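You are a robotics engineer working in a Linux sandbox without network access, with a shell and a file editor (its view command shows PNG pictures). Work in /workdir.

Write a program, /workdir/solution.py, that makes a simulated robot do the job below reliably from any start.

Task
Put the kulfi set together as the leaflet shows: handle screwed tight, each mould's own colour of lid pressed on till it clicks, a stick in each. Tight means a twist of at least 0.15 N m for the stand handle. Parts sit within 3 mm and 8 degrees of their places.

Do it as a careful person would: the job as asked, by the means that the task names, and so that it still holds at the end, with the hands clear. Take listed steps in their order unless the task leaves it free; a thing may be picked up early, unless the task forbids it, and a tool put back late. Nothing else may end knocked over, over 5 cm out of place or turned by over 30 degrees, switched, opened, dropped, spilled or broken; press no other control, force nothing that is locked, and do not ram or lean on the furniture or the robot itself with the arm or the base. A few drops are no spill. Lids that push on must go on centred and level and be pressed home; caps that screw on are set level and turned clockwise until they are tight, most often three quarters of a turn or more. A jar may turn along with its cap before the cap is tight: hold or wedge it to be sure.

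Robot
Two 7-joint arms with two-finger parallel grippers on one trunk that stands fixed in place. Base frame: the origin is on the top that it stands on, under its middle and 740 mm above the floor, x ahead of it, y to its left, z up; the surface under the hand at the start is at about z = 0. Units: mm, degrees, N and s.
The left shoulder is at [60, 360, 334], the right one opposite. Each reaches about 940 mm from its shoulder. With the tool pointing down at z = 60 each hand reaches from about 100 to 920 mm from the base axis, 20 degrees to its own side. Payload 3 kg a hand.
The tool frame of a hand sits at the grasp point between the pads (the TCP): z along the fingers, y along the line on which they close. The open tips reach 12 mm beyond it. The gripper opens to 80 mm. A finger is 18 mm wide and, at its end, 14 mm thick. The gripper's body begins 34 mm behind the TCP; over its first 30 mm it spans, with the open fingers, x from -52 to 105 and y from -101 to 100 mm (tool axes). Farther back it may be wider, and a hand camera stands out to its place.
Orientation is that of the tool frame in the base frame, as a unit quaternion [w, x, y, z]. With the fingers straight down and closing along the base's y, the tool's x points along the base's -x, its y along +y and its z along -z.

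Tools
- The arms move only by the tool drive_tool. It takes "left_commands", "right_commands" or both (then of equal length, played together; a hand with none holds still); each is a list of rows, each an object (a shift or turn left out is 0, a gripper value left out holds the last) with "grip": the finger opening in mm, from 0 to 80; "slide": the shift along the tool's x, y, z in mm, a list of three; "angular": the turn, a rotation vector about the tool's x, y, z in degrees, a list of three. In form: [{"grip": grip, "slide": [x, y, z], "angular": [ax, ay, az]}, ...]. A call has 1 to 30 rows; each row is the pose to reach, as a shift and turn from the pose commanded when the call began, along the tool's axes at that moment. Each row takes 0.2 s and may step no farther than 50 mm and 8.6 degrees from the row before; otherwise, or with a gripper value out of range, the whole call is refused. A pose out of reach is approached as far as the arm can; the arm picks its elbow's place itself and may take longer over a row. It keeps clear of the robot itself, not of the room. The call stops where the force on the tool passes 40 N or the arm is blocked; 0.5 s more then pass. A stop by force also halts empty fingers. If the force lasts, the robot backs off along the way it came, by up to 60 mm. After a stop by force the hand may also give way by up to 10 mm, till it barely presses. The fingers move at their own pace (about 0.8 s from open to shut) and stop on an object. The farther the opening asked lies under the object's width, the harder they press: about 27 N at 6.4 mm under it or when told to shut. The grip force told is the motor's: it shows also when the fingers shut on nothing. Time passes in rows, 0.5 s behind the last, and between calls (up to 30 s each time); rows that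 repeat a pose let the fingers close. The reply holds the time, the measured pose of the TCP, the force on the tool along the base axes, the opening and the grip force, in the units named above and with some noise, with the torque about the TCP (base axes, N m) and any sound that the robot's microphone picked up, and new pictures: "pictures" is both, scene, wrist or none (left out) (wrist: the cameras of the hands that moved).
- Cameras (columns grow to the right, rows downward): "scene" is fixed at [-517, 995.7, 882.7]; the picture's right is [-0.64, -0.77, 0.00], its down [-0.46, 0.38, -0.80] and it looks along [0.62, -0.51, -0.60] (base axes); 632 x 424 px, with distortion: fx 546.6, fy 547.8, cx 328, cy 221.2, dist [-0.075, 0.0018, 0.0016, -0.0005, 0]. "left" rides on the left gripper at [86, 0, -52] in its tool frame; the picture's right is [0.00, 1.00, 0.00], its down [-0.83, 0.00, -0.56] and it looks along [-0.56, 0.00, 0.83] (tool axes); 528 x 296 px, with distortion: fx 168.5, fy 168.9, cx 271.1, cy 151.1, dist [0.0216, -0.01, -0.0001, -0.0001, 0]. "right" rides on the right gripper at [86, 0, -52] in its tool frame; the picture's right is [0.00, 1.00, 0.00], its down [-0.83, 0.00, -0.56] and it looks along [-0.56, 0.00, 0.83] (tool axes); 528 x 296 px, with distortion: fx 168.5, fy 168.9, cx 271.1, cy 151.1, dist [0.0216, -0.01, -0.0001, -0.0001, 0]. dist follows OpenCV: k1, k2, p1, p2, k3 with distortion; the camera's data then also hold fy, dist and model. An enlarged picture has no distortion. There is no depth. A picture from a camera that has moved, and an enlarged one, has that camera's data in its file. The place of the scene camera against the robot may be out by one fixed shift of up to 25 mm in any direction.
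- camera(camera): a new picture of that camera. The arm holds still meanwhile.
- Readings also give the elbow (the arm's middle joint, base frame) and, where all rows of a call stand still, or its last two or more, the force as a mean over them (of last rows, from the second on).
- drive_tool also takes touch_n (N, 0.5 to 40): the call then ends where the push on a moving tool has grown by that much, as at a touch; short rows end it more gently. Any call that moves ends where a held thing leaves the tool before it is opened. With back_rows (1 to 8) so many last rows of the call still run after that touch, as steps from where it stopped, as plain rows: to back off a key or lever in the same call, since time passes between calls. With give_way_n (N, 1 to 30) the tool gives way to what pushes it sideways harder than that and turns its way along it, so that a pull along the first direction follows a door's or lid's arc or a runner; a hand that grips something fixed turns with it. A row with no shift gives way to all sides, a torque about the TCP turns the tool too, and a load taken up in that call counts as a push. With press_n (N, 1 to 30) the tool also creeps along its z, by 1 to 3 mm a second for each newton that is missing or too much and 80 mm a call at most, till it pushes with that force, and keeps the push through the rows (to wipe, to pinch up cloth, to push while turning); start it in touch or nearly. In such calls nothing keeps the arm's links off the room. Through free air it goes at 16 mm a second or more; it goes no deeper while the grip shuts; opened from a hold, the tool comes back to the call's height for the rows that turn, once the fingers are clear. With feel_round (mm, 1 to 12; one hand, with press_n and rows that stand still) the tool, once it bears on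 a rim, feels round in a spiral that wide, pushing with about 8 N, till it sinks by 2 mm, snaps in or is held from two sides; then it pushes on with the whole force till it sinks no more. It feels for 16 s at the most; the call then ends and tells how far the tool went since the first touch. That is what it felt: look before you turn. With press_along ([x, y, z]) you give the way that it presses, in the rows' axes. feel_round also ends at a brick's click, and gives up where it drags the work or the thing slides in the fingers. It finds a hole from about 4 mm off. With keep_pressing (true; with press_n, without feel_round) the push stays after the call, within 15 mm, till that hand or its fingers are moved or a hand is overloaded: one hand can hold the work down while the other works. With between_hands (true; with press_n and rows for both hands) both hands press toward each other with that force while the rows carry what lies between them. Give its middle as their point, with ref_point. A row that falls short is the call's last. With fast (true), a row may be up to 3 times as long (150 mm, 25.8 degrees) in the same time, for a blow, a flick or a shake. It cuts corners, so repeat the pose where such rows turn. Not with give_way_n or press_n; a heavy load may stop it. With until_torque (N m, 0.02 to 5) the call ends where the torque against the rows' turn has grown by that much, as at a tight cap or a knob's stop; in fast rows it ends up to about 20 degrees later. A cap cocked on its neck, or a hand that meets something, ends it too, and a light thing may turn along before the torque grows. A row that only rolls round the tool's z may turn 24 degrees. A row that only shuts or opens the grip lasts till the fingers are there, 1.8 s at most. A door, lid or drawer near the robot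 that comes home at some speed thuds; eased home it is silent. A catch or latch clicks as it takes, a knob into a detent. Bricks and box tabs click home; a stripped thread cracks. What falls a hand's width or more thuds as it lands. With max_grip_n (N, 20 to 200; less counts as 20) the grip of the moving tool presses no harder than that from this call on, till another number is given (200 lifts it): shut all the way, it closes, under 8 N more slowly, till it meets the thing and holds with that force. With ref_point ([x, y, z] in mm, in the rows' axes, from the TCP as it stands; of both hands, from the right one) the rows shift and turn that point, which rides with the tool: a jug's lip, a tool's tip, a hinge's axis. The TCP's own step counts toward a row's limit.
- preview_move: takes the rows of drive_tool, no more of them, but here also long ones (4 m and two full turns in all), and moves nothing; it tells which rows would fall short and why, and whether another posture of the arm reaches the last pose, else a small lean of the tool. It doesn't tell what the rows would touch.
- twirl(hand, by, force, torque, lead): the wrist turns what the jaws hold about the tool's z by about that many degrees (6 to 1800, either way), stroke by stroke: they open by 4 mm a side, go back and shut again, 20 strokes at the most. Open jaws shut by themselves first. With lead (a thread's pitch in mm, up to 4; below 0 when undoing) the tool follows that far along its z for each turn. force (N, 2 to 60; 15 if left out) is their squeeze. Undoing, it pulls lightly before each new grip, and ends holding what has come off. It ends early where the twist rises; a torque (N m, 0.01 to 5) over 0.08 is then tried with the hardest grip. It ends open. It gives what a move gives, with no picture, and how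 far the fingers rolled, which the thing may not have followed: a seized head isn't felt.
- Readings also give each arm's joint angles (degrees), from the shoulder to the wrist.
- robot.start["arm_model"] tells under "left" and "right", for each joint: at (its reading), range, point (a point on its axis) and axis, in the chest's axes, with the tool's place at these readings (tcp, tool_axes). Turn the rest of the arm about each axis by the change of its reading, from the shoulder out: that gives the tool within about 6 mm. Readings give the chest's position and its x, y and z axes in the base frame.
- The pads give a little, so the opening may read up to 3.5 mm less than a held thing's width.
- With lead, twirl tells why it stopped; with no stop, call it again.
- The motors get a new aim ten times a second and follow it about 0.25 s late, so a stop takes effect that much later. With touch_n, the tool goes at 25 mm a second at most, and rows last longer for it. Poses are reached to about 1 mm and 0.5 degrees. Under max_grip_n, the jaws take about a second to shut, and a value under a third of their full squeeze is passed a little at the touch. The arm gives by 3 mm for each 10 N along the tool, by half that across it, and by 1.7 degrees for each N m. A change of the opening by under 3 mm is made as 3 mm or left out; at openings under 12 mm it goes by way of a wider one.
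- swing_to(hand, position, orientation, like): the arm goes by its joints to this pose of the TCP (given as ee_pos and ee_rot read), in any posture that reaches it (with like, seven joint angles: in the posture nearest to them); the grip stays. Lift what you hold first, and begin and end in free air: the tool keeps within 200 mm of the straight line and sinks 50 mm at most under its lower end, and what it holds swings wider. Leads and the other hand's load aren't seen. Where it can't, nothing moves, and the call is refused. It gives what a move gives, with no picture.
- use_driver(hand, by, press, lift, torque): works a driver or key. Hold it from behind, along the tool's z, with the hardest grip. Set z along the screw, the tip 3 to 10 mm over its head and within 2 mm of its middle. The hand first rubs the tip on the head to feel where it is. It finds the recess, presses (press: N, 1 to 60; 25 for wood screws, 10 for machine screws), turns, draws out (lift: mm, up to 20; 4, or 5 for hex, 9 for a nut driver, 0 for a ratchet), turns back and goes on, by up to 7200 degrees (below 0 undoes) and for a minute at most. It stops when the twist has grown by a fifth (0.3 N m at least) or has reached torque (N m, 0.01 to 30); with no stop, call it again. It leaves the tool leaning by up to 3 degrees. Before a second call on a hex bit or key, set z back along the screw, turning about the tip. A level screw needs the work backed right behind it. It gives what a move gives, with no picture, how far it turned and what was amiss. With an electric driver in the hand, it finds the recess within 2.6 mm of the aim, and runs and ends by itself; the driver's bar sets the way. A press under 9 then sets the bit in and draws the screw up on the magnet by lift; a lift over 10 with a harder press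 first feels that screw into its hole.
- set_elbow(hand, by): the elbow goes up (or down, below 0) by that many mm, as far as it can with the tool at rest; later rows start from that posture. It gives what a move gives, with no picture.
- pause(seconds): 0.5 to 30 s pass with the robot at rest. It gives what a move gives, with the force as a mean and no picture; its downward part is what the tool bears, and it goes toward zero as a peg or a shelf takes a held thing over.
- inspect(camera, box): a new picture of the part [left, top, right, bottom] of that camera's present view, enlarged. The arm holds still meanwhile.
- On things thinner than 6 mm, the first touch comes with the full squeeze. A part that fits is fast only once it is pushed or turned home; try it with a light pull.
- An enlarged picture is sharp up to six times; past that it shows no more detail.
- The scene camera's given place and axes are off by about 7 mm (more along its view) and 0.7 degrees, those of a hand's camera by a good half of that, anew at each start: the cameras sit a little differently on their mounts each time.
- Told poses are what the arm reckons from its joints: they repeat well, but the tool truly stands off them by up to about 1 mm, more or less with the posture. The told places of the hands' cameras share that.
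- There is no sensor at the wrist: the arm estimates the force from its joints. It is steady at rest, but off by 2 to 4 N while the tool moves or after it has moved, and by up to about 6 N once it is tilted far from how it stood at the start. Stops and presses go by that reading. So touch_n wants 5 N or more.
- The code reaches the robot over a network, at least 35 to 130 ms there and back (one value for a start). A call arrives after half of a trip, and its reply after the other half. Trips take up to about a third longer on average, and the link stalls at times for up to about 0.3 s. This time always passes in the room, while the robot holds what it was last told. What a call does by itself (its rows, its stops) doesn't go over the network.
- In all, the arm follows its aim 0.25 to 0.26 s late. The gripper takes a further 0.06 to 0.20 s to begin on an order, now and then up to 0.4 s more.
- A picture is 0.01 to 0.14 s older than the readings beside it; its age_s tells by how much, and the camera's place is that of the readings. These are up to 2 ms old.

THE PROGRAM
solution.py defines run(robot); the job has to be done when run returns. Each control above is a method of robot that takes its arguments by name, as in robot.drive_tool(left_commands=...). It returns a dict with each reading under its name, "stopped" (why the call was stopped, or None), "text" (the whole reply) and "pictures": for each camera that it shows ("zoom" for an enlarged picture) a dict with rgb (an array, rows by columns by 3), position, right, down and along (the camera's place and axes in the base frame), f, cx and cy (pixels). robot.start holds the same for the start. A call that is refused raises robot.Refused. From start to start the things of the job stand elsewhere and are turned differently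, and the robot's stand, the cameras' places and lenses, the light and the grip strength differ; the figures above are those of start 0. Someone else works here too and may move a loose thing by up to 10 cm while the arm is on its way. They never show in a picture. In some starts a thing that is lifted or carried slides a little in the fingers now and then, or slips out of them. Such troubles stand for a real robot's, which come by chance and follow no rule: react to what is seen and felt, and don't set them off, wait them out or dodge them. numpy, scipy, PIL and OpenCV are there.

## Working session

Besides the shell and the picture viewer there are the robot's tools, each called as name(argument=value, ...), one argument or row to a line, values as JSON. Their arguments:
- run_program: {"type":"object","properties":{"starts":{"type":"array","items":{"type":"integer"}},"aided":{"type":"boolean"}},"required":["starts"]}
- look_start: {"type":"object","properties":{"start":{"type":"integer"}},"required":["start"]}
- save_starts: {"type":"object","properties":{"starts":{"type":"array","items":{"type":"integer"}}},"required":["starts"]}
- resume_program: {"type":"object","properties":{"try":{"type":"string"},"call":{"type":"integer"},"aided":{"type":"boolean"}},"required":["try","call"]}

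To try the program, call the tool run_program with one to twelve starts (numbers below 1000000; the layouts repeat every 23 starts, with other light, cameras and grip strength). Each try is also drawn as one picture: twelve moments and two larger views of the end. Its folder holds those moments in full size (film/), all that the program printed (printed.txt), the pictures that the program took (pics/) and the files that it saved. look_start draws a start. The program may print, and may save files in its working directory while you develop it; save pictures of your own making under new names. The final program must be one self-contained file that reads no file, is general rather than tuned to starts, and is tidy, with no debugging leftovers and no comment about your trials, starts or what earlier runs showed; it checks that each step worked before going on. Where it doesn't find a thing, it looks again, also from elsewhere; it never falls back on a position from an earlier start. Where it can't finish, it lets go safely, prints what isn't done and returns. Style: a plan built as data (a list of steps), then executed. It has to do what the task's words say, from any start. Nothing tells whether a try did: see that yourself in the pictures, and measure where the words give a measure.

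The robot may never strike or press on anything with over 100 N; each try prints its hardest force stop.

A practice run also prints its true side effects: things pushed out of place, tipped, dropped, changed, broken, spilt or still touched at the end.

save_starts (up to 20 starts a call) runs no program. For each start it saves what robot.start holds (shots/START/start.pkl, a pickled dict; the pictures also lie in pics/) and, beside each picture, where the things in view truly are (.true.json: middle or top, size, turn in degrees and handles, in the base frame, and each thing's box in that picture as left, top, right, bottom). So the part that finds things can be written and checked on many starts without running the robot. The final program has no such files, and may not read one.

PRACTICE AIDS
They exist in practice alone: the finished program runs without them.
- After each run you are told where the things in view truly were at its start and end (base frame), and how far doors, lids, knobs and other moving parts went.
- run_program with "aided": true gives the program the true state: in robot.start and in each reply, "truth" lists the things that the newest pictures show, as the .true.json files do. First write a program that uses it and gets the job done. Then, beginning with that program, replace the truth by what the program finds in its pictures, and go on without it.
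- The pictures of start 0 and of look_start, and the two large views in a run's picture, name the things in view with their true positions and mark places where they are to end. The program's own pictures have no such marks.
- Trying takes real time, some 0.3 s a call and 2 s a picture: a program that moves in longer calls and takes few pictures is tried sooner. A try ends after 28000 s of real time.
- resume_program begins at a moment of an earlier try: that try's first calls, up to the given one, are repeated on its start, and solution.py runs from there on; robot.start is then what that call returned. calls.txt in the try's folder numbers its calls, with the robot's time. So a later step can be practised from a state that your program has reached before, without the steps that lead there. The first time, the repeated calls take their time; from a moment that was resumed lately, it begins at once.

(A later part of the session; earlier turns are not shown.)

```bash
cd /workdir && cat src/c_arm.py
```

```text
# -------------------------------------------------------------------------------------- the arm

def hand_pose(place, yaw, roll=0.0, tilt=0.0):
    """The fingers point down; with a tilt above zero, the camera's side of the hand is lifted."""
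    return pose(place) @ spin(yaw) @ spin(roll, AHEAD) @ spin(180 + tilt, LEFT)


def polar(T):
    """Azimuth, radius and height about the shoulder; then yaw against the azimuth, roll and tilt."""
    out, (x_up, y_up, z_up) = T[..., :3, 3] - SHOULDER, T[..., 2, :3].T
    yaw = wrapped(bearing(T[..., :3, 1]) - 90 - bearing(out), -45)
    roll, tilt = np.degrees([np.arctan2(y_up, np.hypot(x_up, z_up)), np.arctan2(x_up, -z_up)])
    return np.stack([bearing(out), norm(out[..., :2], axis=-1), T[..., 2, 3], yaw, roll, tilt], -1)


def from_polar(course):
    azimuth, radius, height, yaw, roll, tilt = np.transpose(course)
    place = SHOULDER * (1, 1, 0) + radius[..., None] * direction(azimuth)
    return raised(hand_pose(place, azimuth + yaw, roll, tilt), height)


def eased(steps):
    """Shares of a way that takes so many full steps, with a gentle start and stop."""
    count = int(np.ceil(steps)) + 2
    speeds = np.minimum(np.minimum(np.arange(count) + 1, count - np.arange(count)), 3)
    return np.cumsum(speeds) / speeds.sum()


def effort(poses, step=42.0):
    """The rows that it takes to get to each pose of a finely drawn path."""
    shifts = norm(np.diff(poses[:, :3, 3], axis=0), axis=1)
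    turns = np.degrees(norm(np.diff(poses[:, :3, :3], axis=0), axis=(1, 2)) / np.sqrt(2))
    return np.r_[0, np.cumsum(np.maximum(shifts / step, turns / 7.5) + 1e-6)]


def paced(poses, step=42.0):
    """The poses, one a row, that follow a finely drawn path."""
    rows = effort(poses, step)
    wanted = rows[-1] * eased(rows[-1])
    return list(from_polar(np.transpose([np.interp(wanted, rows, column) for column in polar(poses).T])))


def sweep(start, end, step=42.0):
    """Poses from start to end, in an arc about the shoulder."""
    return paced(from_polar(np.linspace(polar(start), polar(end), 30)), step)


def leeway(T):
    """Roughly how far the elbow and the wrist's roll are from their limits; below zero if past them."""
    axis = T[..., :3, 2]
    heel = T[..., :3, 3] - 207 * axis
    to_elbow = SHOULDER + 300 * UP - heel
    wrist = heel + 88 * unit(to_elbow - (to_elbow * axis).sum(-1, keepdims=True) * axis)
    roll = wrapped(bearing(T[..., :3, 1]) - 90 - bearing(heel - SHOULDER), -45)
    span = norm(wrist - SHOULDER, axis=-1)
    return np.min([span - 218, 690 - span, 3 * (roll + 170), 3 * (80 - roll)], 0)


class Arm:
    """Drives one arm by absolute poses. `aim` is the pose commanded, `pose` the one measured."""

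    def __init__(self, robot, side):
        self.robot, self.side, self.clicks = robot, side, 0
        self.load = self.hold = self.width = None  # what it carries, its pose in the hand, its width there
        self.read(robot.start)
        self.aim, self.adrift = self.pose, True
        self.lens, self.mount, self.table = robot.start['pictures'][side], np.eye(4), None
        self.in_hand = inv(self.pose) @ View(self.lens, self.mount, np.eye(4), self.gap).told

    def read(self, reply):
        w, x, y, z = reply[f'{self.side}_ee_rot']
        self.pose = pose(reply[f'{self.side}_ee_pos'], Rotation.from_quat((x, y, z, w)).as_rotvec(degrees=True))
        self.gap, self.joints = reply[f'{self.side}_finger_gap'], reply[f'{self.side}_joint angles']
        self.twist, self.elbow = reply[f'{self.side}_wrist_torque'][2], reply[f'{self.side}_elbow'][2]
        self.clicks += 'snap' in reply.get('text', '')
        if self.load:
            self.load.T = self.pose @ self.hold
        return reply.get('stopped')

    def rows(self, path):
        rows, last = [], np.zeros(3)
        for T in path:
            step = inv(self.aim) @ T
            turn = Rotation.from_matrix(step[:3, :3]).as_rotvec(degrees=True)
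            last = min(turn, turn - 360 * unit(turn), key=lambda option: norm(option - last))
            rows.append({'slide': step[:3, 3].tolist(), 'angular': last.tolist()})
        return rows

    def can_follow(self, path):
        rows = self.rows(path)[::-(len(path) // 30 + 1)][::-1]
        return 'fall short' not in self.robot.preview_move(**{f'{self.side}_commands': rows})['text']

    def drive(self, path, **options):
        """Follow the poses, one a row. Returns why the arm stopped early, or None."""
        while len(path):
            rows = self.rows(path[:30])
            jumps = norm(np.diff([row['angular'] for row in rows], axis=0), axis=1) > 8.5
            rows = rows[:jumps.argmax() + 1] if jumps.any() else rows
            stopped = self.read(self.robot.drive_tool(**{f'{self.side}_commands': rows}, **options))
            self.aim, path = path[len(rows) - 1], path[len(rows):]
            if stopped or norm(self.aim[:3, 3] - self.pose[:3, 3]) > 12:
                self.aim, self.adrift = self.pose, True
                return stopped or 'fell short'
        return None

    def follow(self, path):
        stopped = self.drive(path)
        if stopped:
            raise Trouble(f'the arm stopped: {stopped}')

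    def move(self, goal, step=42.0):
        self.follow(sweep(self.aim, goal, step))

    def push_down(self, goal, heights, force):
        """Go straight down through the heights over the goal till the force is felt. Returns the height reached."""
        stopped = self.drive(raised(goal, heights), touch_n=force)
        height = self.pose[2, 3] - goal[2, 3]
        if stopped:
            self.aim = raised(goal, height)
        return height

    def descend(self, goal, entry, end):
        """Feel the way down to `end` mm over the goal; slowly at `entry`, where things meet, and near the end."""
        heights = [entry + 5]
        while heights[-1] > end:
            heights.append(max(end, heights[-1] - (4.5 if end + 18 < heights[-1] < entry - 6 else 1.5)))
        self.move(raised(goal, heights[0]), 20)
        return self.push_down(goal, heights, 7)

    def grip(self, gap, **options):
        """Returns why the fingers stopped early, or None."""
        stopped = self.read(self.robot.drive_tool(**{f'{self.side}_commands': [{'grip': gap}]}, **options))
        if stopped:
            self.aim, self.adrift = self.pose, True
        return stopped

    def holds(self, width):
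        return -4.5 < self.gap - width < 2.5

    def swing(self, joints):
        """Command our aim anew, in the posture nearest to the joint angles."""
        x, y, z, w = Rotation.from_matrix(self.aim[:3, :3]).as_quat().tolist()
        self.adrift = False
        self.read(self.robot.swing_to(hand=self.side, position=self.aim[:3, 3].tolist(), orientation=[w, x, y, z],
                                      like=[float(angle) for angle in joints]))

    def settle(self):
        """Lift an elbow that has sagged, and undo what stops have left between the arm's own aim and ours."""
        if self.elbow < 570:
            self.read(self.robot.set_elbow(hand=self.side, by=150))
        if self.adrift or norm(self.aim[:3, 3] - self.pose[:3, 3]) > 1.5:
            self.swing(self.joints)

    def view(self, picture):
        return View(picture, self.mount, self.in_hand, self.gap, self.table)

    def look(self):
        return self.view(self.robot.camera(camera=self.side)['pictures'][self.side])

    def look_at(self, things, margin=12):
        """An enlarged picture that holds the things."""
        wide = self.view(self.lens)
        wide.camera = self.pose @ self.in_hand @ self.mount
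        pixels = wide.project(np.concatenate([thing.skin for thing in things]))
        low = np.clip(pixels.min(0) - margin, 0, wide.size - 50)
        high = np.clip(pixels.max(0) + margin, low + 50, wide.size)
        reply = self.robot.inspect(camera=self.side, box=[int(edge) for edge in (*low, *high)])
        return self.view(reply['pictures']['zoom'])


# ------------------------------------------------------------------------------------- planning

# A pose that the hand can come down to, or to `rise` over it; `turn` tells which of a part's equal poses it serves.
Way = namedtuple('Way', 'cost T rise turn grip thing', defaults=[0, None, None, None])


def ranked(ways):
    return sorted(ways, key=lambda way: way.cost)


class Room:
    """A map of how high things stand, grown by several margins. It tells how low the hand may go."""
    CELL, CORNER, SIZE = 1.5, np.array([-300, -500]), np.array([900, 1070])
    MARGINS, PRICES = (1.5, 4.5, 9, 18), np.array([9, 4, 1.5, 0])

    def __init__(self, things):
        points, heights = np.concatenate([thing.skin for thing in things]), np.full(self.SIZE, -99, np.float32)
        np.maximum.at(heights.ravel(), self.cells(points), points[:, 2].astype(np.float32))
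        self.maps = [np.maximum(cv2.dilate(heights, disc(margin / self.CELL)) + margin, 1).ravel()
                     for margin in self.MARGINS]

    def cells(self, points):
        i, j = (np.clip((points[..., k] - self.CORNER[k]) / self.CELL, 0, self.SIZE[k] - 1).astype(int) for k in (0, 1))
        return i * self.SIZE[1] + j

    def floor(self, poses, skin):
        """For each margin and pose, how far the skin would have to be raised; below zero if it may be lowered."""
        points = moved(poses, skin)
        cells, heights = self.cells(points), points[..., 2].astype(np.float32)
        return np.array([(layer[cells] - heights).max(1) for layer in self.maps])

    def ways(self, frame, turns, hand, gap, slack, hover, sight):
        """Of the poses frame @ turns @ hand, those that can be had to within `slack`, the cheapest first.

        The hand comes straight down from `hover` over them, where its camera should see the point `sight`.
        """
        poses = frame @ turns @ hand
        yaw, roll, tilt = polar(poses).T[3:]
        reach = np.minimum(leeway(poses), leeway(raised(poses, hover)))
        costs = np.maximum(0, 25 - reach) / 6 + abs(yaw + 10) / 80 + abs(roll) / 3 + abs(tilt) / 12
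        keep = (reach >= 0) & (abs(roll) < 28) & (-55 < tilt) & (tilt < 68)
        slack, poses, turns, costs = (slack + 0 * costs)[keep], poses[keep], turns[keep], costs[keep]
        rises = np.maximum(self.floor(poses, hand_skin(round(gap))), 0)
        prices = np.where(rises <= slack, self.PRICES[:, None] + 4 * rises / (slack + 1), np.inf)
        lines = sight + np.linspace(0.15, 1, 40)[:, None] * (moved(raised(poses, hover), EYE[None]) - sight)
        costs += prices.min(0) + 5 * (self.maps[1][self.cells(lines)] > lines[..., 2]).any(1)
        rises = rises[prices.argmin(0), np.arange(len(poses))]
        return ranked(Way(*way) for way in zip(costs, poses, rises, turns) if way[0] < np.inf)

    def route(self, start, goal, gap, load=None, sag=0):
        """The cheapest of several ways up, across and down, or None.

        A load (its skin in the tool's frame) is carried low, so that a slip does it no harm, with room to `sag`.
        """
        a, b, t, laden = polar(start), polar(goal), np.linspace(0, 1, 60), load is not None
        per_mm, hump = np.array([np.degrees(2 / (a[1] + b[1])), 1]), np.sin(np.pi * t)
        aside = unit(((b - a)[:2] / per_mm + (0.01, 0))[::-1] * (-1, 1)) * per_mm
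        bulges = (0, 50, -50, 110, -110, 180, -180) if laden else (0, 110, -110)
        least, best = np.inf, None
        for bulge, turned in itertools.product(bulges, (t, ramp(t, 0, 0.5), ramp(t, 0.5, 1))):
            course = a + (b - a) * np.c_[t, t, 0 * t, turned, turned, turned]
            course[:, :2] += bulge * np.outer(hump, aside)
            if course[:, 1].min() < min(141, a[1], b[1]) - 1:
                continue
            level = from_polar(course)
            travel = 42 * effort(level)
            floors = np.maximum(self.floor(level, hand_skin(round(gap))),
                                self.floor(level, load) + sag if laden else (b[2] - a[2]) * t)
            floors[:, [0, -1]] = np.maximum(floors[:, [0, -1]], (0, b[2] - a[2]))
            for (price, floor), arch in itertools.product(zip(self.PRICES[1:], floors[1:]), (0, 70, 140)):
                rises = (floor - (1.2 if laden else 0.6) * abs(travel - travel[:, None])).max(1) + arch * hump
                across = raised(level, rises)
                poses = np.array([start, *across, goal])
                heights = np.maximum(0, poses[1:, 2, 3] - min(a[2], b[2]))
                cost = 3 * price + np.diff(effort(poses)) @ (1 + laden * heights / 40)
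                if cost < least and leeway(across[1:-1]).min() >= 0:
                    least, best = cost, across
        if best is None:
            return None
        up, down = (sweep(*ends, 20 if laden else 42) if abs(ends[0][2, 3] - ends[1][2, 3]) > 0.5 else [ends[1]]
                    for ends in ((start, best[0]), (best[-1], goal)))
        return up + paced(best) + down
```

```bash
cd /workdir && wc -l src/d_job.py && sed -n 1,400p src/d_job.py
```

```text
699 src/d_job.py
# -------------------------------------------------------------------------------------- the job

class Grip:
    """A pose of the hand on a part.

    The fingertips must reach `depth` below the grasp point. A part so held has to be put down and taken
    anew `moves` times before it can be fitted: once upright, before that on its side, before that upside down.
    """

    def __init__(self, T, width, depth, moves):
        self.T, self.width, self.depth, self.moves = T, width, depth, moves


def grips(height, width, tilts, fits=(), depth=8.5, yaw=0):
    """Grips across a part's axis, with the hand tilted against the part; `fits` are the tilts that can fit it."""
    return [Grip(hand_pose(height * UP, yaw, 0, tilt), width, depth,
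                 0 if tilt in fits else 1 if -36 <= tilt <= 63 else 2 if -126 <= tilt <= 153 else 3) for tilt in tilts]


FROM_ABOVE, FROM_BELOW = range(-99, 100, 9), [*range(-171, -116, 9), *range(117, 181, 9)]
FROM_ASIDE = [*range(-126, -53, 9), *range(54, 127, 9)]
GRIPS = {
    'base': grips(44, 21, FROM_ABOVE),
    'holder': grips(20, 28, FROM_ABOVE, range(-36, 55), yaw=30),
    'handle': grips(82, 30, FROM_ABOVE, [0]) + grips(6, 27, FROM_BELOW),
    'mould': grips(84, 37.5, FROM_ABOVE, range(-30, 31)) + grips(8, 28, FROM_BELOW),
    'lid': grips(25, 13.6, [0], [0], 11) + grips(17, 43.8, FROM_ABOVE) + grips(-2, 43.8, FROM_BELOW)
    + [Grip(pose((20, 0, 6.5), (0, -90, 0)) @ spin(side), 13, 9, 2) for side in (-90, 90)],
    'stick': grips(104, 6, range(-126, 127, 9), range(-54, 64), 1.8) + grips(70, 6, FROM_ASIDE, range(-54, 64), 1.8),
}
Part = namedtuple('Part', 'force hover entry rests slack sag', defaults=[0, 0, (-3, 2.5), 0, 12])
PARTS = {  # the grip's force; how far over its place a part is measured, first meets anything, may come to rest,
    # and may be let go; how far it may slide down in the fingers
    'base': Part(40),
    'holder': Part(40, 55, 30),
    'handle': Part(40, 50, 6),
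    'mould': Part(20, 85, 42),
    'lid': Part(30, 45, 11, (-2, 5), sag=8),
    'stick': Part(20, 125, 90, (-8, 55), slack=45, sag=30),
}
SEARCHES = [  # the poses in which a thing may stand, and the heights at which it is looked for
    ('base', [pose()], [2]),
    ('holder', spin(np.arange(0, 60, 5)), [2]),
    ('block', spin(np.arange(0, 180, 3)), [38]),
    ('handle', [pose()], [8, 38, 80]),
    ('mould', [pose()], [8, 38, 80]),
    ('lid', [pose()], [8]),
]
PATTERN = ('pink', 'green', 'yellow') * 2  # anticlockwise, from the seat on the leaflet's right
KIT = Counter([('base', 'white'), ('holder', 'white'), ('block', 'wood'), ('handle', 'black')]
              + [(kind, colour) for kind in ('mould', 'lid') for colour in PATTERN] + [('stick', 'wood')] * 6)
HOLDER_ON_BASE, HANDLE_ON_STUD, HANDLE_HOME, MOULD_ON_BASE, LID_ON_MOULD, STICK_IN_LID = 44, 70, 66, 6, 75, -71
STATIONS = [(70, 340, 320, 0, 0, 35), (30, 400, 320, 0, 0, 15), (5, 340, 320, 0, 0, 38),
            (-40, 400, 320, 0, 0, 15), (-62, 340, 320, 0, 0, 35), (-62, 340, 320, -70, 0, 20)]
MORE_STATIONS = [(-45, 500, 340, -30, 0, 20), (-25, 290, 300, 0, 0, 45), (0, 460, 360, 0, 0, 15),
                 (40, 290, 300, 0, 0, 45), (50, 480, 320, 0, 0, 15), (85, 330, 300, 0, 0, 35)]
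NUDGES = [(0, 0, 0), (0, 0, 0), (1, 0, 0), (-1, 0, 0), (0, 1, 0), (0, -1, 0)]
HOVER, PRESS = 60, 7
DETOUR = 20  # the cost of putting a part down and taking it anew


def equal_turns(kind, step):
    """Turns that leave a part looking as it did."""
    turns = spin(np.arange(0, 360, 60 if kind == 'holder' else step))
    return np.r_[turns, turns @ SHAPES[kind].stances[2]] if kind == 'stick' else turns


class Job:
    def __init__(self, robot):
        self.robot, self.arm = robot, Arm(robot, 'left')
        self.leaflet = self.block = self.overview = None
        self.stand = {}  # the base and what is fitted on it, by kind or by (kind, seat)
        self.loose = []
        self.leads = []  # where the part last handled came from and was to go
        self.calibrated, self.turned = False, 0

    # ---- moving

    def things(self, but=()):
        known = FIXTURES + [self.leaflet, self.block, *self.stand.values(), *self.loose]
        return [thing for thing in known if thing and thing not in but]

    def go(self, ways, hover=0):
        """Go over the first of the ways that the arm can both get over and come down to, and return it."""
        arm, room, tried = self.arm, Room(self.things()), []
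        load = (moved(arm.hold, arm.load.shape.skin[:500]), PARTS[arm.load.kind].sag) if arm.load else ()
        for way in ways:
            if any(norm((way.T - T) * (1, 1, 1, 0.01)) < 0.3 for T in tried):
                continue
            path = room.route(arm.aim, raised(way.T, max(hover, way.rise)), arm.gap, *load)
            if path and arm.can_follow(path + [raised(way.T, way.rise)]):
                arm.follow(path)
                arm.settle()
                return way
            tried.append(way.T)
            if len(tried) == 20:
                break
        raise Trouble('there is no way there')

    def open_to(self, gap):
        if abs(self.arm.gap - gap) > 3 and self.arm.grip(gap):
            raise Trouble('the fingers met something')

    def look_over(self, target, distance, yaws=(0, -30, 30, -60, 60, -90), tilts=(0, 15, 30, 45)):
        """Put the camera at a distance from the target, facing it."""
        room, turns, ways = Room(self.things()), spin(bearing(target - SHOULDER) + np.array(yaws)), []
        for tilt in tilts:
            T = hand_pose((0, 0, 0), 0, 0, tilt)
            T = pose(-moved(T @ self.arm.in_hand, np.array([0, -0.1, 1]) * distance)) @ T
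            ways += room.ways(pose(target), turns, T, 80, 90, 0, target + 25 * UP)
        self.go(ranked(ways))
        self.open_to(80)

    # ---- taking stock

    def look_round(self, stations):
        arm, views = self.arm, []
        for station in sorted(stations, reverse=polar(arm.aim)[0] > 0):
            try:
                self.go([Way(0, from_polar(station))])
            except Trouble:
                continue
            self.open_to(80)
            if abs(arm.joints[2]) > 45:
                arm.swing([-station[0], -15, 0, 135, 0, 60 + station[5], station[3]])
            views.append(arm.look())
        if not views:
            raise Trouble('the arm cannot look round')
        return views

    def survey(self):
        """Look round from above and take stock; look again from elsewhere if anything is missing."""
        views, decoys = [], []
        for stations in (STATIONS, MORE_STATIONS):
            views += self.look_round(stations)
            self.overview = Overview(views)
            self.arm.table = self.overview.table
            if self.calibrated:
                self.check_stock()
                self.search(decoys)
            else:
                self.take_stock()
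            if not self.missing():
                return

    def missing(self):
        return KIT - Counter((thing.kind, thing.colour) for thing in self.things())

    def standing_guesses(self):
        """Where in the overview the missing things may stand, the likeliest first."""
        guesses = [guess for kind, stances, heights in SEARCHES for colour in COLOURS if self.missing()[kind, colour]
                   for guess in self.overview.guesses(kind, colour, stances, heights, self.things())]
        return [thing for likeness, thing in sorted(guesses, key=lambda guess: -guess[0]) if likeness >= LIKELY]

    def take_stock(self):
        """Find the things in the overview, as they were laid out."""
        self.block, self.stand, self.loose = None, {}, []
        feet = self.overview.guesses('leaflet foot', 'white', spin(np.arange(-90, 91, 3)), [2], FIXTURES)
        self.leaflet = Thing('leaflet', feet[0][1].T) if feet else None
        for thing in self.standing_guesses():
            if not self.missing()[thing.kind, thing.colour] or overlaps(thing, self.things()):
                continue
            if thing.kind == 'base':
                self.stand['base'] = thing
            elif thing.kind == 'block':
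                self.block = thing
                self.loose += [Thing('stick', thing.T @ hole, 'wood') for hole in BLOCK_HOLES]
            else:
                self.loose.append(thing)

    def track(self, lead, group, height):
        """Follow things that stand together, if the overview has their lead at another place."""
        stances = pose(lead.place[2] * UP) @ spin(lead.heading + np.arange(-25, 26, 5))
        guesses = self.overview.guesses(lead.kind, lead.colour, stances, [height], FIXTURES + [self.leaflet])
        for likeness, guess in guesses[:1]:
            if norm(guess.place - lead.place) > 8 and likeness > self.overview.likeness(lead) + 0.15:
                shift = guess.T @ inv(lead.T)
                for thing in group:
                    thing.T = shift @ thing.T

    def check_stock(self):
        """Follow the stand and the block if they were moved; forget the parts that no longer stand where they did."""
        lead = self.stand.get('holder', self.stand['base'])
        self.track(lead, self.stand.values(), lead.place[2] + 2)
        sticks = [thing for thing in self.loose if thing.kind == 'stick' and thing.stands]
        self.track(self.block, [self.block, *sticks], 38)
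        self.loose = [thing for thing in self.loose
                      if thing in sticks or not thing.stands or self.overview.likeness(thing) >= LIKELY]

    def search(self, decoys):
        """Examine the places where the missing parts may be, till they are found. `decoys` are known to be false."""
        def within_reach(points):
            radius = norm((points - SHOULDER)[:, :2], axis=1)
            return (radius < 800) & (self.leaflet.distance(points) > 0) & self.overview.on_table(points)

        def guesses():
            for kind, colour in self.missing():
                for _ in range(self.missing()[kind, colour]):
                    yield from Hunt(kind, colour, self.overview.views, self.things()).guesses(within_reach)
            yield from self.leads
            yield from self.standing_guesses()

        for guess in guesses():
            if self.missing()[guess.kind, guess.colour] and not any(map(guess.resembles, decoys + self.things())):
                found = self.examine(guess)
                if found and not any(map(found.resembles, self.things())):
                    self.loose.append(found)
                else:
                    decoys.append(guess)

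    def examine(self, guess):
        """Look closely, from several sides, at where a part may be. Returns the part as it lies, or None."""
        views, others = [], self.things()
        for yaws in ((70, 50, 30), (0, -20, 20), (-70, -50, -90), (-150, -125)):
            try:
                self.look_over(guess.middle, 210, yaws)
                views.append(self.arm.look_at([guess], 25))
            except Trouble:
                continue
        return identify(guess, views, others) if views else None

    # ---- measuring

    def measure(self, view, thing, search, spread, frame=None):
        """Fit a thing to a picture; it stays where it was if the picture doesn't show it."""
        others = [other for other in self.things() + [self.arm.load] if other and other is not thing]
        quality, T = fit([view], thing, others, pose(thing.middle) if frame is None else frame, search, spread)
        if quality >= SURE:
            thing.T = T
        return quality >= SURE

    def measure_resting(self, view, thing, reach, turn):
        return self.measure(view, thing, (reach, reach, 0, 0, 0, turn), (reach, reach, 0.4, 0.02, 0.02, turn + 0.01))

    def measure_stand(self, view, reach, turn):
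        lead = self.stand.get('holder', self.stand['base'])
        before = lead.T
        if not self.measure_resting(view, lead, reach, turn):
            raise Trouble('the stand is not where it was')
        for thing in self.stand.values():
            if thing is not lead:
                thing.T = lead.T @ inv(before) @ thing.T

    def look_over_stand(self):
        """Measure the base and the holder on it from above."""
        base, holder = self.stand['base'], self.stand.get('holder')
        self.look_over((holder or base).place, 190)
        self.measure_stand(self.arm.look_at([base, holder or base]), 12, 8 if holder else 30)

    def check_load(self):
        arm = self.arm
        if not arm.holds(arm.width):
            lost, arm.load = arm.load, None
            raise Trouble(f'the {lost} is not in the fingers')

    def measure_load(self):
        """Find how the load sits in the fingers now, as far as the camera shows it; it may have slid or swung."""
        arm, thing = self.arm, self.arm.load
        frame = arm.pose @ spin(np.degrees(np.arctan2(arm.hold[0, 2], arm.hold[2, 2])), LEFT)
        twist = 3 if thing.kind == 'holder' else 0
        attempts = [(12, (3, 1, 5, 0, 5, twist), (1.2, 0.4, 2, 0.4, 1.5, twist + 0.01)),
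                    (70, (9, 0, 18, 0, 32, 0), (5, 0.4, 9, 0.4, 12, twist + 0.01))]
        if thing.kind == 'stick':  # seen from the hand, a swing looks just like a slide, which is the likelier
            attempts[0] = 25, (1.5, 1, 30, 0, 0, 0), (1, 0.4, 8, 0.4, 0.5, 0.01)
        for margin, search, spread in attempts:
            self.check_load()
            view = arm.look_at([thing], margin)
            if self.measure(view, thing, search, spread, frame):
                arm.hold = inv(view.hand) @ thing.T
                return

    # ---- handling

    def grasps(self, thing, but=()):
        """The ways to take hold of a thing, the cheapest first."""
        room, turns, ways = Room(self.things(but=[thing, *but])), equal_turns(thing.kind, 12), []
        if thing.kind != 'holder':
            turns = spin(bearing(thing.T[2])) @ turns
        for rank, grip in enumerate(GRIPS[thing.kind]):
            tips = abs((thing.T @ turns @ grip.T)[:, 2, :3]) @ (9, 0, 11.5)
            ways += [way._replace(cost=way.cost + rank / 15, grip=grip, thing=thing) for way in
                     room.ways(thing.T, turns, grip.T, grip.width + 12, tips - grip.depth, HOVER, thing.middle)]
        return ranked(ways)

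    @staticmethod
    def placings(room, kind, hold, width, target, slack=None):
        """The ways to bring a part, so held, to the target, the cheapest first."""
        part = PARTS[kind]
        return room.ways(target, equal_turns(kind, 6), inv(hold), width + 7, part.slack if slack is None else slack,
                         part.hover, target[:3, 3] + (part.entry + 5) * UP)

    def take_hold(self, ways, measure):
        """Go over a thing, measure it, feel the way down and shut the fingers on it. Returns the way taken."""
        arm, way = self.arm, self.go(ways, HOVER)
        thing, width = way.thing, way.grip.width
        self.open_to(width + 12)
        measure(thing)
        goal = raised(thing.T @ way.turn @ way.grip.T, way.rise)
        height = arm.descend(goal, min(50, thing.skin[:, 2].max() + 15 - goal[2, 3]), -1.5)
        if height > 3:
            raise Trouble(f'the fingers met something over the {thing}')
        arm.follow([raised(goal, height + 1.2)] * 2)
        if arm.grip(0, max_grip_n=PARTS[thing.kind].force) or not arm.holds(width):
            raise Trouble(f'the fingers missed the {thing}')
        return way

    def let_go(self, gap, rise=HOVER):
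        self.arm.load = None
        self.arm.grip(gap)
        self.arm.move(raised(self.arm.aim, rise))

    def pick(self, ways):
        """Take up a loose part. It is forgotten as soon as the hand is over it, to be found anew if this fails."""
        arm = self.arm

        def measure(thing):
            self.loose.remove(thing)
            self.leads = self.leads[:1] + [Thing(thing.kind, thing.T, thing.colour)]
            turn = 0 if thing.stands and thing.kind != 'holder' else 6
            if not self.measure_resting(arm.look_at([thing], 16), thing, 8, turn):
                raise Trouble(f'the {thing} is not where it was')

        way = self.take_hold(ways, measure)
        arm.load, arm.width, arm.hold = way.thing, way.grip.width, inv(arm.pose) @ way.thing.T
        arm.hold[1, 3] = inv(way.grip.T)[1, 3]
        arm.move(raised(arm.aim, 55 if way.thing.kind == 'stick' else 20), 12)
        self.check_load()
        return way

    def free_spots(self, near, size, avoid):
        """Places on the bare table, in easy reach and well clear of things."""
        points = self.overview.points(2)[::3, ::3]
        radius = norm((points - SHOULDER)[..., :2], axis=-1)
        room = np.minimum(distance_to(self.things(), points), self.leaflet.distance(points) - 40)
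        for place in avoid:
            room = np.minimum(room, norm((points - place)[..., :2], axis=-1) - 86)
        room = np.minimum(room, self.overview.inset[::3, ::3] - 30) - size
        cost = 0.05 * norm(points - near, axis=-1) + np.maximum(0, 70 - room) + abs(radius - 400) / 15
        cost[(radius < 325) | (radius > 600) | (room < 8)] = np.inf
        for _ in range(5):
            spot = points.reshape(-1, 3)[cost.argmin()] * (1, 1, 0)
            if cost.min() < np.inf:
                yield pose(spot, (0, 0, bearing(spot - SHOULDER)))
            cost[norm(points - spot, axis=-1) < 60] = np.inf

    def set_down(self, avoid=()):
        """Put the load on a free spot of the table, so that the next grasp gets it nearer to being fitted."""
        arm, thing, room = self.arm, self.arm.load, Room(self.things())
        shape = thing.shape

        def ways(choosy):
            for stance in (1, 0) if thing.kind == 'stick' else (0, 1, 2):
                lying = stance == 1
                for spot in self.free_spots(thing.middle, max(shape.radius, lying * shape.height / 2), avoid):
                    targets = spot @ spin(np.arange(0, 360 if lying else 1, 30)) @ shape.stances[stance]
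                    options = [self.placings(room, thing.kind, arm.hold, arm.width, T, 4) for T in targets]
                    for way in ranked(way for option in options for way in option[:1 if lying else 20])[:20:2]:
                        then = self.grasps(Thing(thing.kind, way.T @ arm.hold)) if choosy else []
                        if not choosy or any(w.grip.moves <= stance and w.cost < DETOUR for w in then):
                            yield way

        self.measure_load()
        way = self.go(itertools.chain(ways(True), ways(False)), 30)
        arm.descend(way.T, 18, way.rise or -10)
        self.check_load()
        thing.T = way.T @ arm.hold
        self.loose.append(thing)
        self.let_go(arm.width + 12)

    def fetch(self, kind, colour, target, supports=()):
        """Take up a part so that it can be fitted at the target, by way of free spots if need be. Strays come first."""
        arm, self.leads = self.arm, [Thing(kind, target, colour)]
        for _ in range(6):
            room, ways = Room(self.things(but=supports)), []

            @functools.lru_cache(None)
            def cost_of_fitting(grip):
                placings = [] if grip.moves else self.placings(room, kind, inv(grip.T), grip.width, target)
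                return placings[0].cost if placings else DETOUR * (1 + max(1, grip.moves))

            for thing in self.loose:
                if (thing.kind, thing.colour) == (kind, colour):
                    ways += [way._replace(cost=way.cost + cost_of_fitting(way.grip) + 9 * DETOUR * thing.stands)
                             for way in self.grasps(thing)]
            if not ways:
                raise Trouble(f'no {self.leads[0]} can be taken')
            way = self.pick(ranked(ways))
            if not way.grip.moves and self.placings(Room(self.things(but=supports)), kind, arm.hold, arm.width, target):
                return
            self.set_down()
        raise Trouble(f'the {self.leads[0]} cannot be brought to its place')

    def line_up(self, target, supports, measure):
        """Hold the load over its place and measure both. Returns the hand's pose that puts it there, and its rise."""
        arm, kind = self.arm, self.arm.load.kind
        part = PARTS[kind]
        for _ in range(3):
            ways = self.placings(Room(self.things(but=supports)), kind, arm.hold, arm.width, target())
            if kind == 'handle':
                ways.sort(key=lambda way: abs(polar(way.T)[3] - 50))
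```

```bash
cd /workdir && sed -n 401,800p src/d_job.py
```

```text
            way = self.go(ways, part.hover)
            self.measure_load()
            measure()
            goal = target() @ way.turn @ inv(arm.hold)
            if lean(inv(way.T) @ goal) < 3 and norm((goal - way.T)[:3, 3]) < 8:
                return goal, way.rise
        raise Trouble(f'the {arm.load} does not stay put in the fingers')

    def bring(self, target, supports, measure):
        """Carry the load over its place and lower it till it rests there. Returns the hand's pose for that place."""
        arm, thing = self.arm, self.arm.load
        part = PARTS[thing.kind]
        for nudge in NUDGES:
            goal, rise = self.line_up(target, supports, measure)
            goal = pose(moved(spin(bearing(goal[:3, 1]) - 90), np.array(nudge)) * (3 if part.slack else 1.2)) @ goal
            arm.move(raised(goal, part.hover))
            height = arm.descend(goal, part.entry, rise or -7)
            self.check_load()
            if part.rests[0] < height < part.rests[1]:
                return goal
            arm.move(raised(goal, max(part.hover, height + 15)), 20)
        raise Trouble(f'the {thing} does not go into its place')

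    def leave(self, key, target):
        """Let go of the load in its place on the stand, and rise."""
        self.stand[key], self.arm.load.T = self.arm.load, target
        self.let_go(self.arm.width + 7)

    def confirm(self, key, sway=0.0):
        """See that a part stands where it was left."""
        thing = self.stand[key]
        frame, before = pose((*thing.place[:2], 92)), thing.T
        seen = self.measure(self.arm.look_at([thing]), thing, (3, 3, 0, sway, sway, 0),
                            (1.5, 1.5, 0.7, sway + 0.4, sway + 0.4, 0.01), frame)
        if not seen or norm((inv(frame) @ thing.T @ inv(before) @ frame)[:3, 3]) > 3.5:
            del self.stand[key]
            raise Trouble(f'the {thing} is not in its place')

    # ---- the steps

    def park_right_arm(self):
        arm = Arm(self.robot, 'right')
        for goal in (np.r_[arm.aim[:2, 3], 430], np.array([295, -275, 700])):
            way = goal - arm.aim[:3, 3]
            arm.follow(pose(np.outer(eased(norm(way) / 45), way)) @ arm.aim)

    def find_parts(self):
        self.survey()
        if not (self.leaflet and self.block and self.stand):
            raise Trouble('the leaflet, the sticks or the base is not to be seen')

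    def calibrate(self):
        """Learn how the camera sits on the hand, from the holder seen from several sides."""
        arm, sightings = self.arm, []
        holder = next((thing for thing in self.loose if thing.kind == 'holder'), None)
        if not holder:
            raise Trouble('the holder is not to be seen')
        for standpoint in ((320, (0, -25, 25)), (220, (60, 40)), (220, (0, -20, 20), (25, 15)),
                           (220, (-75, -55, -95)), (220, (-140, -120))):
            self.look_over(holder.place, *standpoint)
            view = arm.look_at([holder], 16)
            if not self.measure(view, holder, (13, 13, 3, 0, 0, 4), (9, 9, 5, 1, 1, 4)):
                raise Trouble('the holder is not where it was')
            sightings.append((view, holder.T))
            holder.T = upright(holder.T)
        mount, misfit = solve_mount(sightings)
        if misfit > 0.8:
            raise Trouble('the holder was moved')
        arm.mount = mount
        self.overview = Overview([View(old.picture, arm.mount, arm.in_hand, old.gap) for old in self.overview.views])
        self.take_stock()
        if not (self.leaflet and self.block and self.stand):
            raise Trouble('the leaflet, the sticks or the base is not to be seen')
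        self.calibrated = True

    def work_spot(self, least, wanted):
        """The best place for the stand at `least` so far from the arm, and the loose things in the way there."""
        start = self.stand['base'].place
        movable = [thing for thing in self.loose if thing.kind != 'stick']
        points = self.overview.points(2)[::2, ::2].reshape(-1, 3)
        radius = norm((points - SHOULDER)[:, :2], axis=1)
        keep = (radius > least) & (radius < 515) & (self.overview.inset[::2, ::2].ravel() > 60)
        keep &= norm(points - start, axis=1) < 400
        points, radius = points[keep], radius[keep]
        ways = start + (0, 0, 2) + np.linspace(0.2, 1, 17)[:, None, None] * (points - start) * (1, 1, 0)
        blocked = np.array([t.distance(ways).min(0) < (83 if t.kind == 'holder' else 93) for t in movable])
        cost = 60 * blocked.sum(0) + 0.03 * norm(points - start, axis=1) + 0.2 * np.maximum(0, wanted - radius)
        cost += 0.6 * np.maximum(0, 150 - self.leaflet.distance(points))
        cost += sum(0.4 * np.maximum(0, (125 if t.kind == 'lid' else 105) - t.distance(points))
                    for t in self.loose if t.kind != 'holder')
        for thing in self.things(but=[*self.stand.values(), *movable]):
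            cost += 1000 * (thing.distance(ways).min(0) < min(88, thing.distance(start + (0, 0, 2)) - 1))
        best = cost.argmin()
        return points[best] * (1, 1, 0), [thing for thing, hit in zip(movable, blocked[:, best]) if hit]

    def slide_stand(self, least, wanted):
        """Slide the stand, by its post or its hub, to where the hand can work on it."""
        arm, base = self.arm, self.stand['base']
        top = self.stand.get('holder', base)
        self.look_over_stand()
        if norm((base.place - SHOULDER)[:2]) > wanted:
            return
        spot, in_the_way = self.work_spot(least, wanted)
        for thing in in_the_way:
            self.pick([way for way in self.grasps(thing) if way.grip.moves <= 1])
            self.set_down(avoid=np.linspace(base.place, spot, 9))
        room = Room(self.things(but=[base, top]))

        def share_of_way(T):
            steps = pose(np.outer(np.linspace(0.1, 1, 10), (spot - base.place) * (1, 1, 0))) @ T
            reach = np.minimum(leeway(steps), leeway(raised(steps, HOVER)))
            return np.cumprod((room.floor(steps, hand_skin(44))[1] < 0) & (reach > 0)).mean()

        for _ in range(4):
            if norm((spot - base.place)[:2]) < 8:
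                return
            ways = [way._replace(cost=way.cost - 10 * share_of_way(way.T)) for way in self.grasps(top, [base])[:30]]
            way = self.take_hold(ranked(ways), lambda thing: self.measure_stand(arm.look_at([thing]), 6, 4))
            shift, before = (spot - base.place) * (1, 1, 0) * share_of_way(arm.aim), arm.pose
            stopped = arm.drive(pose(np.outer(eased(norm(shift) / 14), shift)) @ raised(arm.aim, 1))
            for thing in {base, top}:
                thing.T = pose((arm.pose - before)[:3, 3] * (1, 1, 0)) @ thing.T
            self.let_go(way.grip.width + 12)
            if stopped:
                raise Trouble(f'the stand does not slide: {stopped}')
            self.look_over_stand()
        raise Trouble('the stand does not get to the work spot')

    def seat_holder(self):
        base = self.stand['base']
        if 'holder' not in self.stand:
            self.look_over_stand()
            target = raised(base.T, HOLDER_ON_BASE)
            self.fetch('holder', 'white', target, [base])
            self.bring(lambda: target, [base], lambda: None)
            self.leave('holder', target)
        self.look_over_stand()

    def turn_handle(self, most=360):
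        """One clockwise stroke, pressing so that the stand holds still. Returns whether it took a firm twist."""
        arm, handle = self.arm, self.stand['handle']
        start, axis = arm.aim, pose(handle.place)
        arm.follow(raised(start, -np.array([2, 4.5, PRESS])))
        rest, stroke = arm.twist, min(most, polar(start)[3] + 160)
        angles = stroke * eased(stroke / (8.3 if stroke > 60 else 3))
        stopped = arm.drive(raised(axis @ spin(-angles) @ inv(axis) @ start, -PRESS - angles / 360), until_torque=0.33)
        firm = 'torque' in stopped if stopped else arm.twist - rest > 0.22
        self.turned += polar(start)[3] - polar(arm.pose)[3]
        if not stopped:
            arm.follow([raised(arm.aim, PRESS)])
        height = max(HANDLE_HOME, HANDLE_ON_STUD - self.turned / 360)
        handle.T = raised(self.stand['holder'].T, height - HOLDER_ON_BASE)
        self.let_go(42, 35)
        return firm

    def start_handle(self):
        arm, holder = self.arm, self.stand['holder']

        def target():
            return raised(holder.T, HANDLE_ON_STUD - HOLDER_ON_BASE)

        if 'handle' not in self.stand:
            self.fetch('handle', 'black', target(), [holder])
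            self.bring(target, [holder], lambda: self.measure_stand(arm.look_at([holder]), 6, 3))
            self.stand['handle'], arm.load = arm.load, None
            self.turn_handle()

    def tighten_handle(self):
        """Turn till a stroke takes a firm twist, and a short one after it does so again."""
        arm, holder, handle = self.arm, self.stand['holder'], self.stand['handle']
        yaw, firm = bearing(handle.place - SHOULDER) + 68, 0
        for _ in range(16):
            self.go([Way(0, hand_pose(handle.place + 82 * UP, yaw))], 35)
            self.open_to(42)
            self.measure_stand(arm.look_at([holder, handle]), 6, 30)
            if firm == 2:
                break
            goal = hand_pose(handle.place + 82 * UP, yaw)
            arm.follow(sweep(arm.aim, raised(goal, 20)) + [raised(goal, height) for height in (12, 5, 0)])
            if arm.grip(0, max_grip_n=PARTS['handle'].force) or not arm.holds(30):
                raise Trouble('the fingers missed the handle')
            firm = firm + 1 if self.turn_handle(20 if firm else 360) else 0
        else:
            raise Trouble('the handle does not get tight')
        holder.T = holder.T @ spin(60 * round((self.leaflet.heading - 90 - holder.heading) / 60))

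    def put_mould(self, seat):
        holder = self.stand['holder']

        def target():
            return holder.T @ pose(SEATS[seat] + (MOULD_ON_BASE - HOLDER_ON_BASE) * UP)

        if ('mould', seat) not in self.stand:
            self.fetch('mould', PATTERN[seat], target())
            self.bring(target, (), lambda: self.measure_stand(self.arm.look_at([holder]), 6, 3))
            self.leave(('mould', seat), target())
        self.confirm(('mould', seat))

    def put_on(self, kind, colour, support, height, supports):
        """Bring a lid or a stick to its place on the part that takes it. Returns the hand's pose and the part's."""
        def target():
            return pose(support.top + (height - support.shape.height) * UP)

        def measure():
            if not self.measure(self.arm.look_at([support]), support, (4, 4, 0, 0, 0, 0),
                                (2, 2, 0.4, 0.2, 0.2, 0.01), pose(support.top)):
                raise Trouble('the stand is not where it was')

        self.fetch(kind, colour, target(), supports)
        return self.bring(target, supports, measure), target()

    def put_lid(self, seat):
        arm, mould, clicks = self.arm, self.stand['mould', seat], self.arm.clicks
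        if ('lid', seat) in self.stand:
            return
        goal, target = self.put_on('lid', PATTERN[seat], mould, LID_ON_MOULD, [mould])
        for force in (20, 28):
            if arm.clicks == clicks:
                arm.push_down(goal, arm.aim[2, 3] - goal[2, 3] - np.arange(1, 17), force)
        if arm.clicks == clicks:
            arm.move(raised(goal, HOVER), 20)
            raise Trouble('the lid does not click')
        self.leave(('lid', seat), target)

    def put_stick(self, seat):
        if ('stick', seat) not in self.stand:
            _, target = self.put_on('stick', 'wood', self.stand['lid', seat], STICK_IN_LID, ())
            self.leave(('stick', seat), target)
        self.confirm(('stick', seat), sway=4)

    def stand_back(self):
        self.go(Way(0, from_polar(station)) for station in STATIONS[1:])

    # ---- when things go wrong

    def free_the_hand(self):
        """Put down what is in the fingers, or open them if they carry nothing, and rise."""
        arm = self.arm
        if arm.load:
            arm.grip(0)
        if arm.load and arm.holds(arm.width):
            arm.drive(sweep(arm.aim, raised(arm.aim, 15), 12))
            self.set_down()
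        else:
            arm.load = None
            arm.grip(min(80, arm.gap + 10))
        arm.drive(sweep(arm.aim, raised(arm.aim, np.clip(230 - arm.aim[2, 3], 0, 90))))

    def recover(self):
        self.free_the_hand()
        self.survey()
        if self.calibrated:
            self.look_over_stand()

    def give_up(self):
        for action in (self.free_the_hand, self.stand_back):
            try:
                action()
            except (Trouble, self.robot.Refused) as trouble:
                print(trouble)


# ------------------------------------------------------------------------------------- the plan

Step = namedtuple('Step', 'name action arguments', defaults=[()])
PLAN = [
    Step('lift the right arm out of the way', Job.park_right_arm),
    Step('find the parts', Job.find_parts),
    Step('calibrate the camera', Job.calibrate),
    Step('slide the base clear of the arm', Job.slide_stand, (200, 220)),
    Step('seat the holder on the base', Job.seat_holder),
    Step('slide the stand into easy reach', Job.slide_stand, (365, 385)),
    Step('start the handle on its stud', Job.start_handle),
    Step('screw the handle tight', Job.tighten_handle),
    *[Step(f'stand a {colour} mould in seat {k + 1}', Job.put_mould, (k,)) for k, colour in enumerate(PATTERN)],
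    *[Step(f'press a {colour} lid on mould {k + 1}', Job.put_lid, (k,)) for k, colour in enumerate(PATTERN)],
    *[Step(f'put a stick in lid {k + 1}', Job.put_stick, (k,)) for k in range(6)],
    Step('take the hand clear', Job.stand_back),
]
TRIES = 8


def run(robot):
    job, to_do, failures = Job(robot), list(PLAN), 0
    while to_do and failures < TRIES:
        step = to_do[0]
        try:
            if failures:
                job.recover()
            step.action(job, *step.arguments)
            to_do, failures = to_do[1:], 0
        except (Trouble, robot.Refused) as trouble:
            print(f'{step.name}: {trouble}')
            failures += 1
    if to_do:
        job.give_up()
        print('Not done: ' + '; '.join(step.name for step in to_do))
    else:
        print('The kulfi set is put together.')
```

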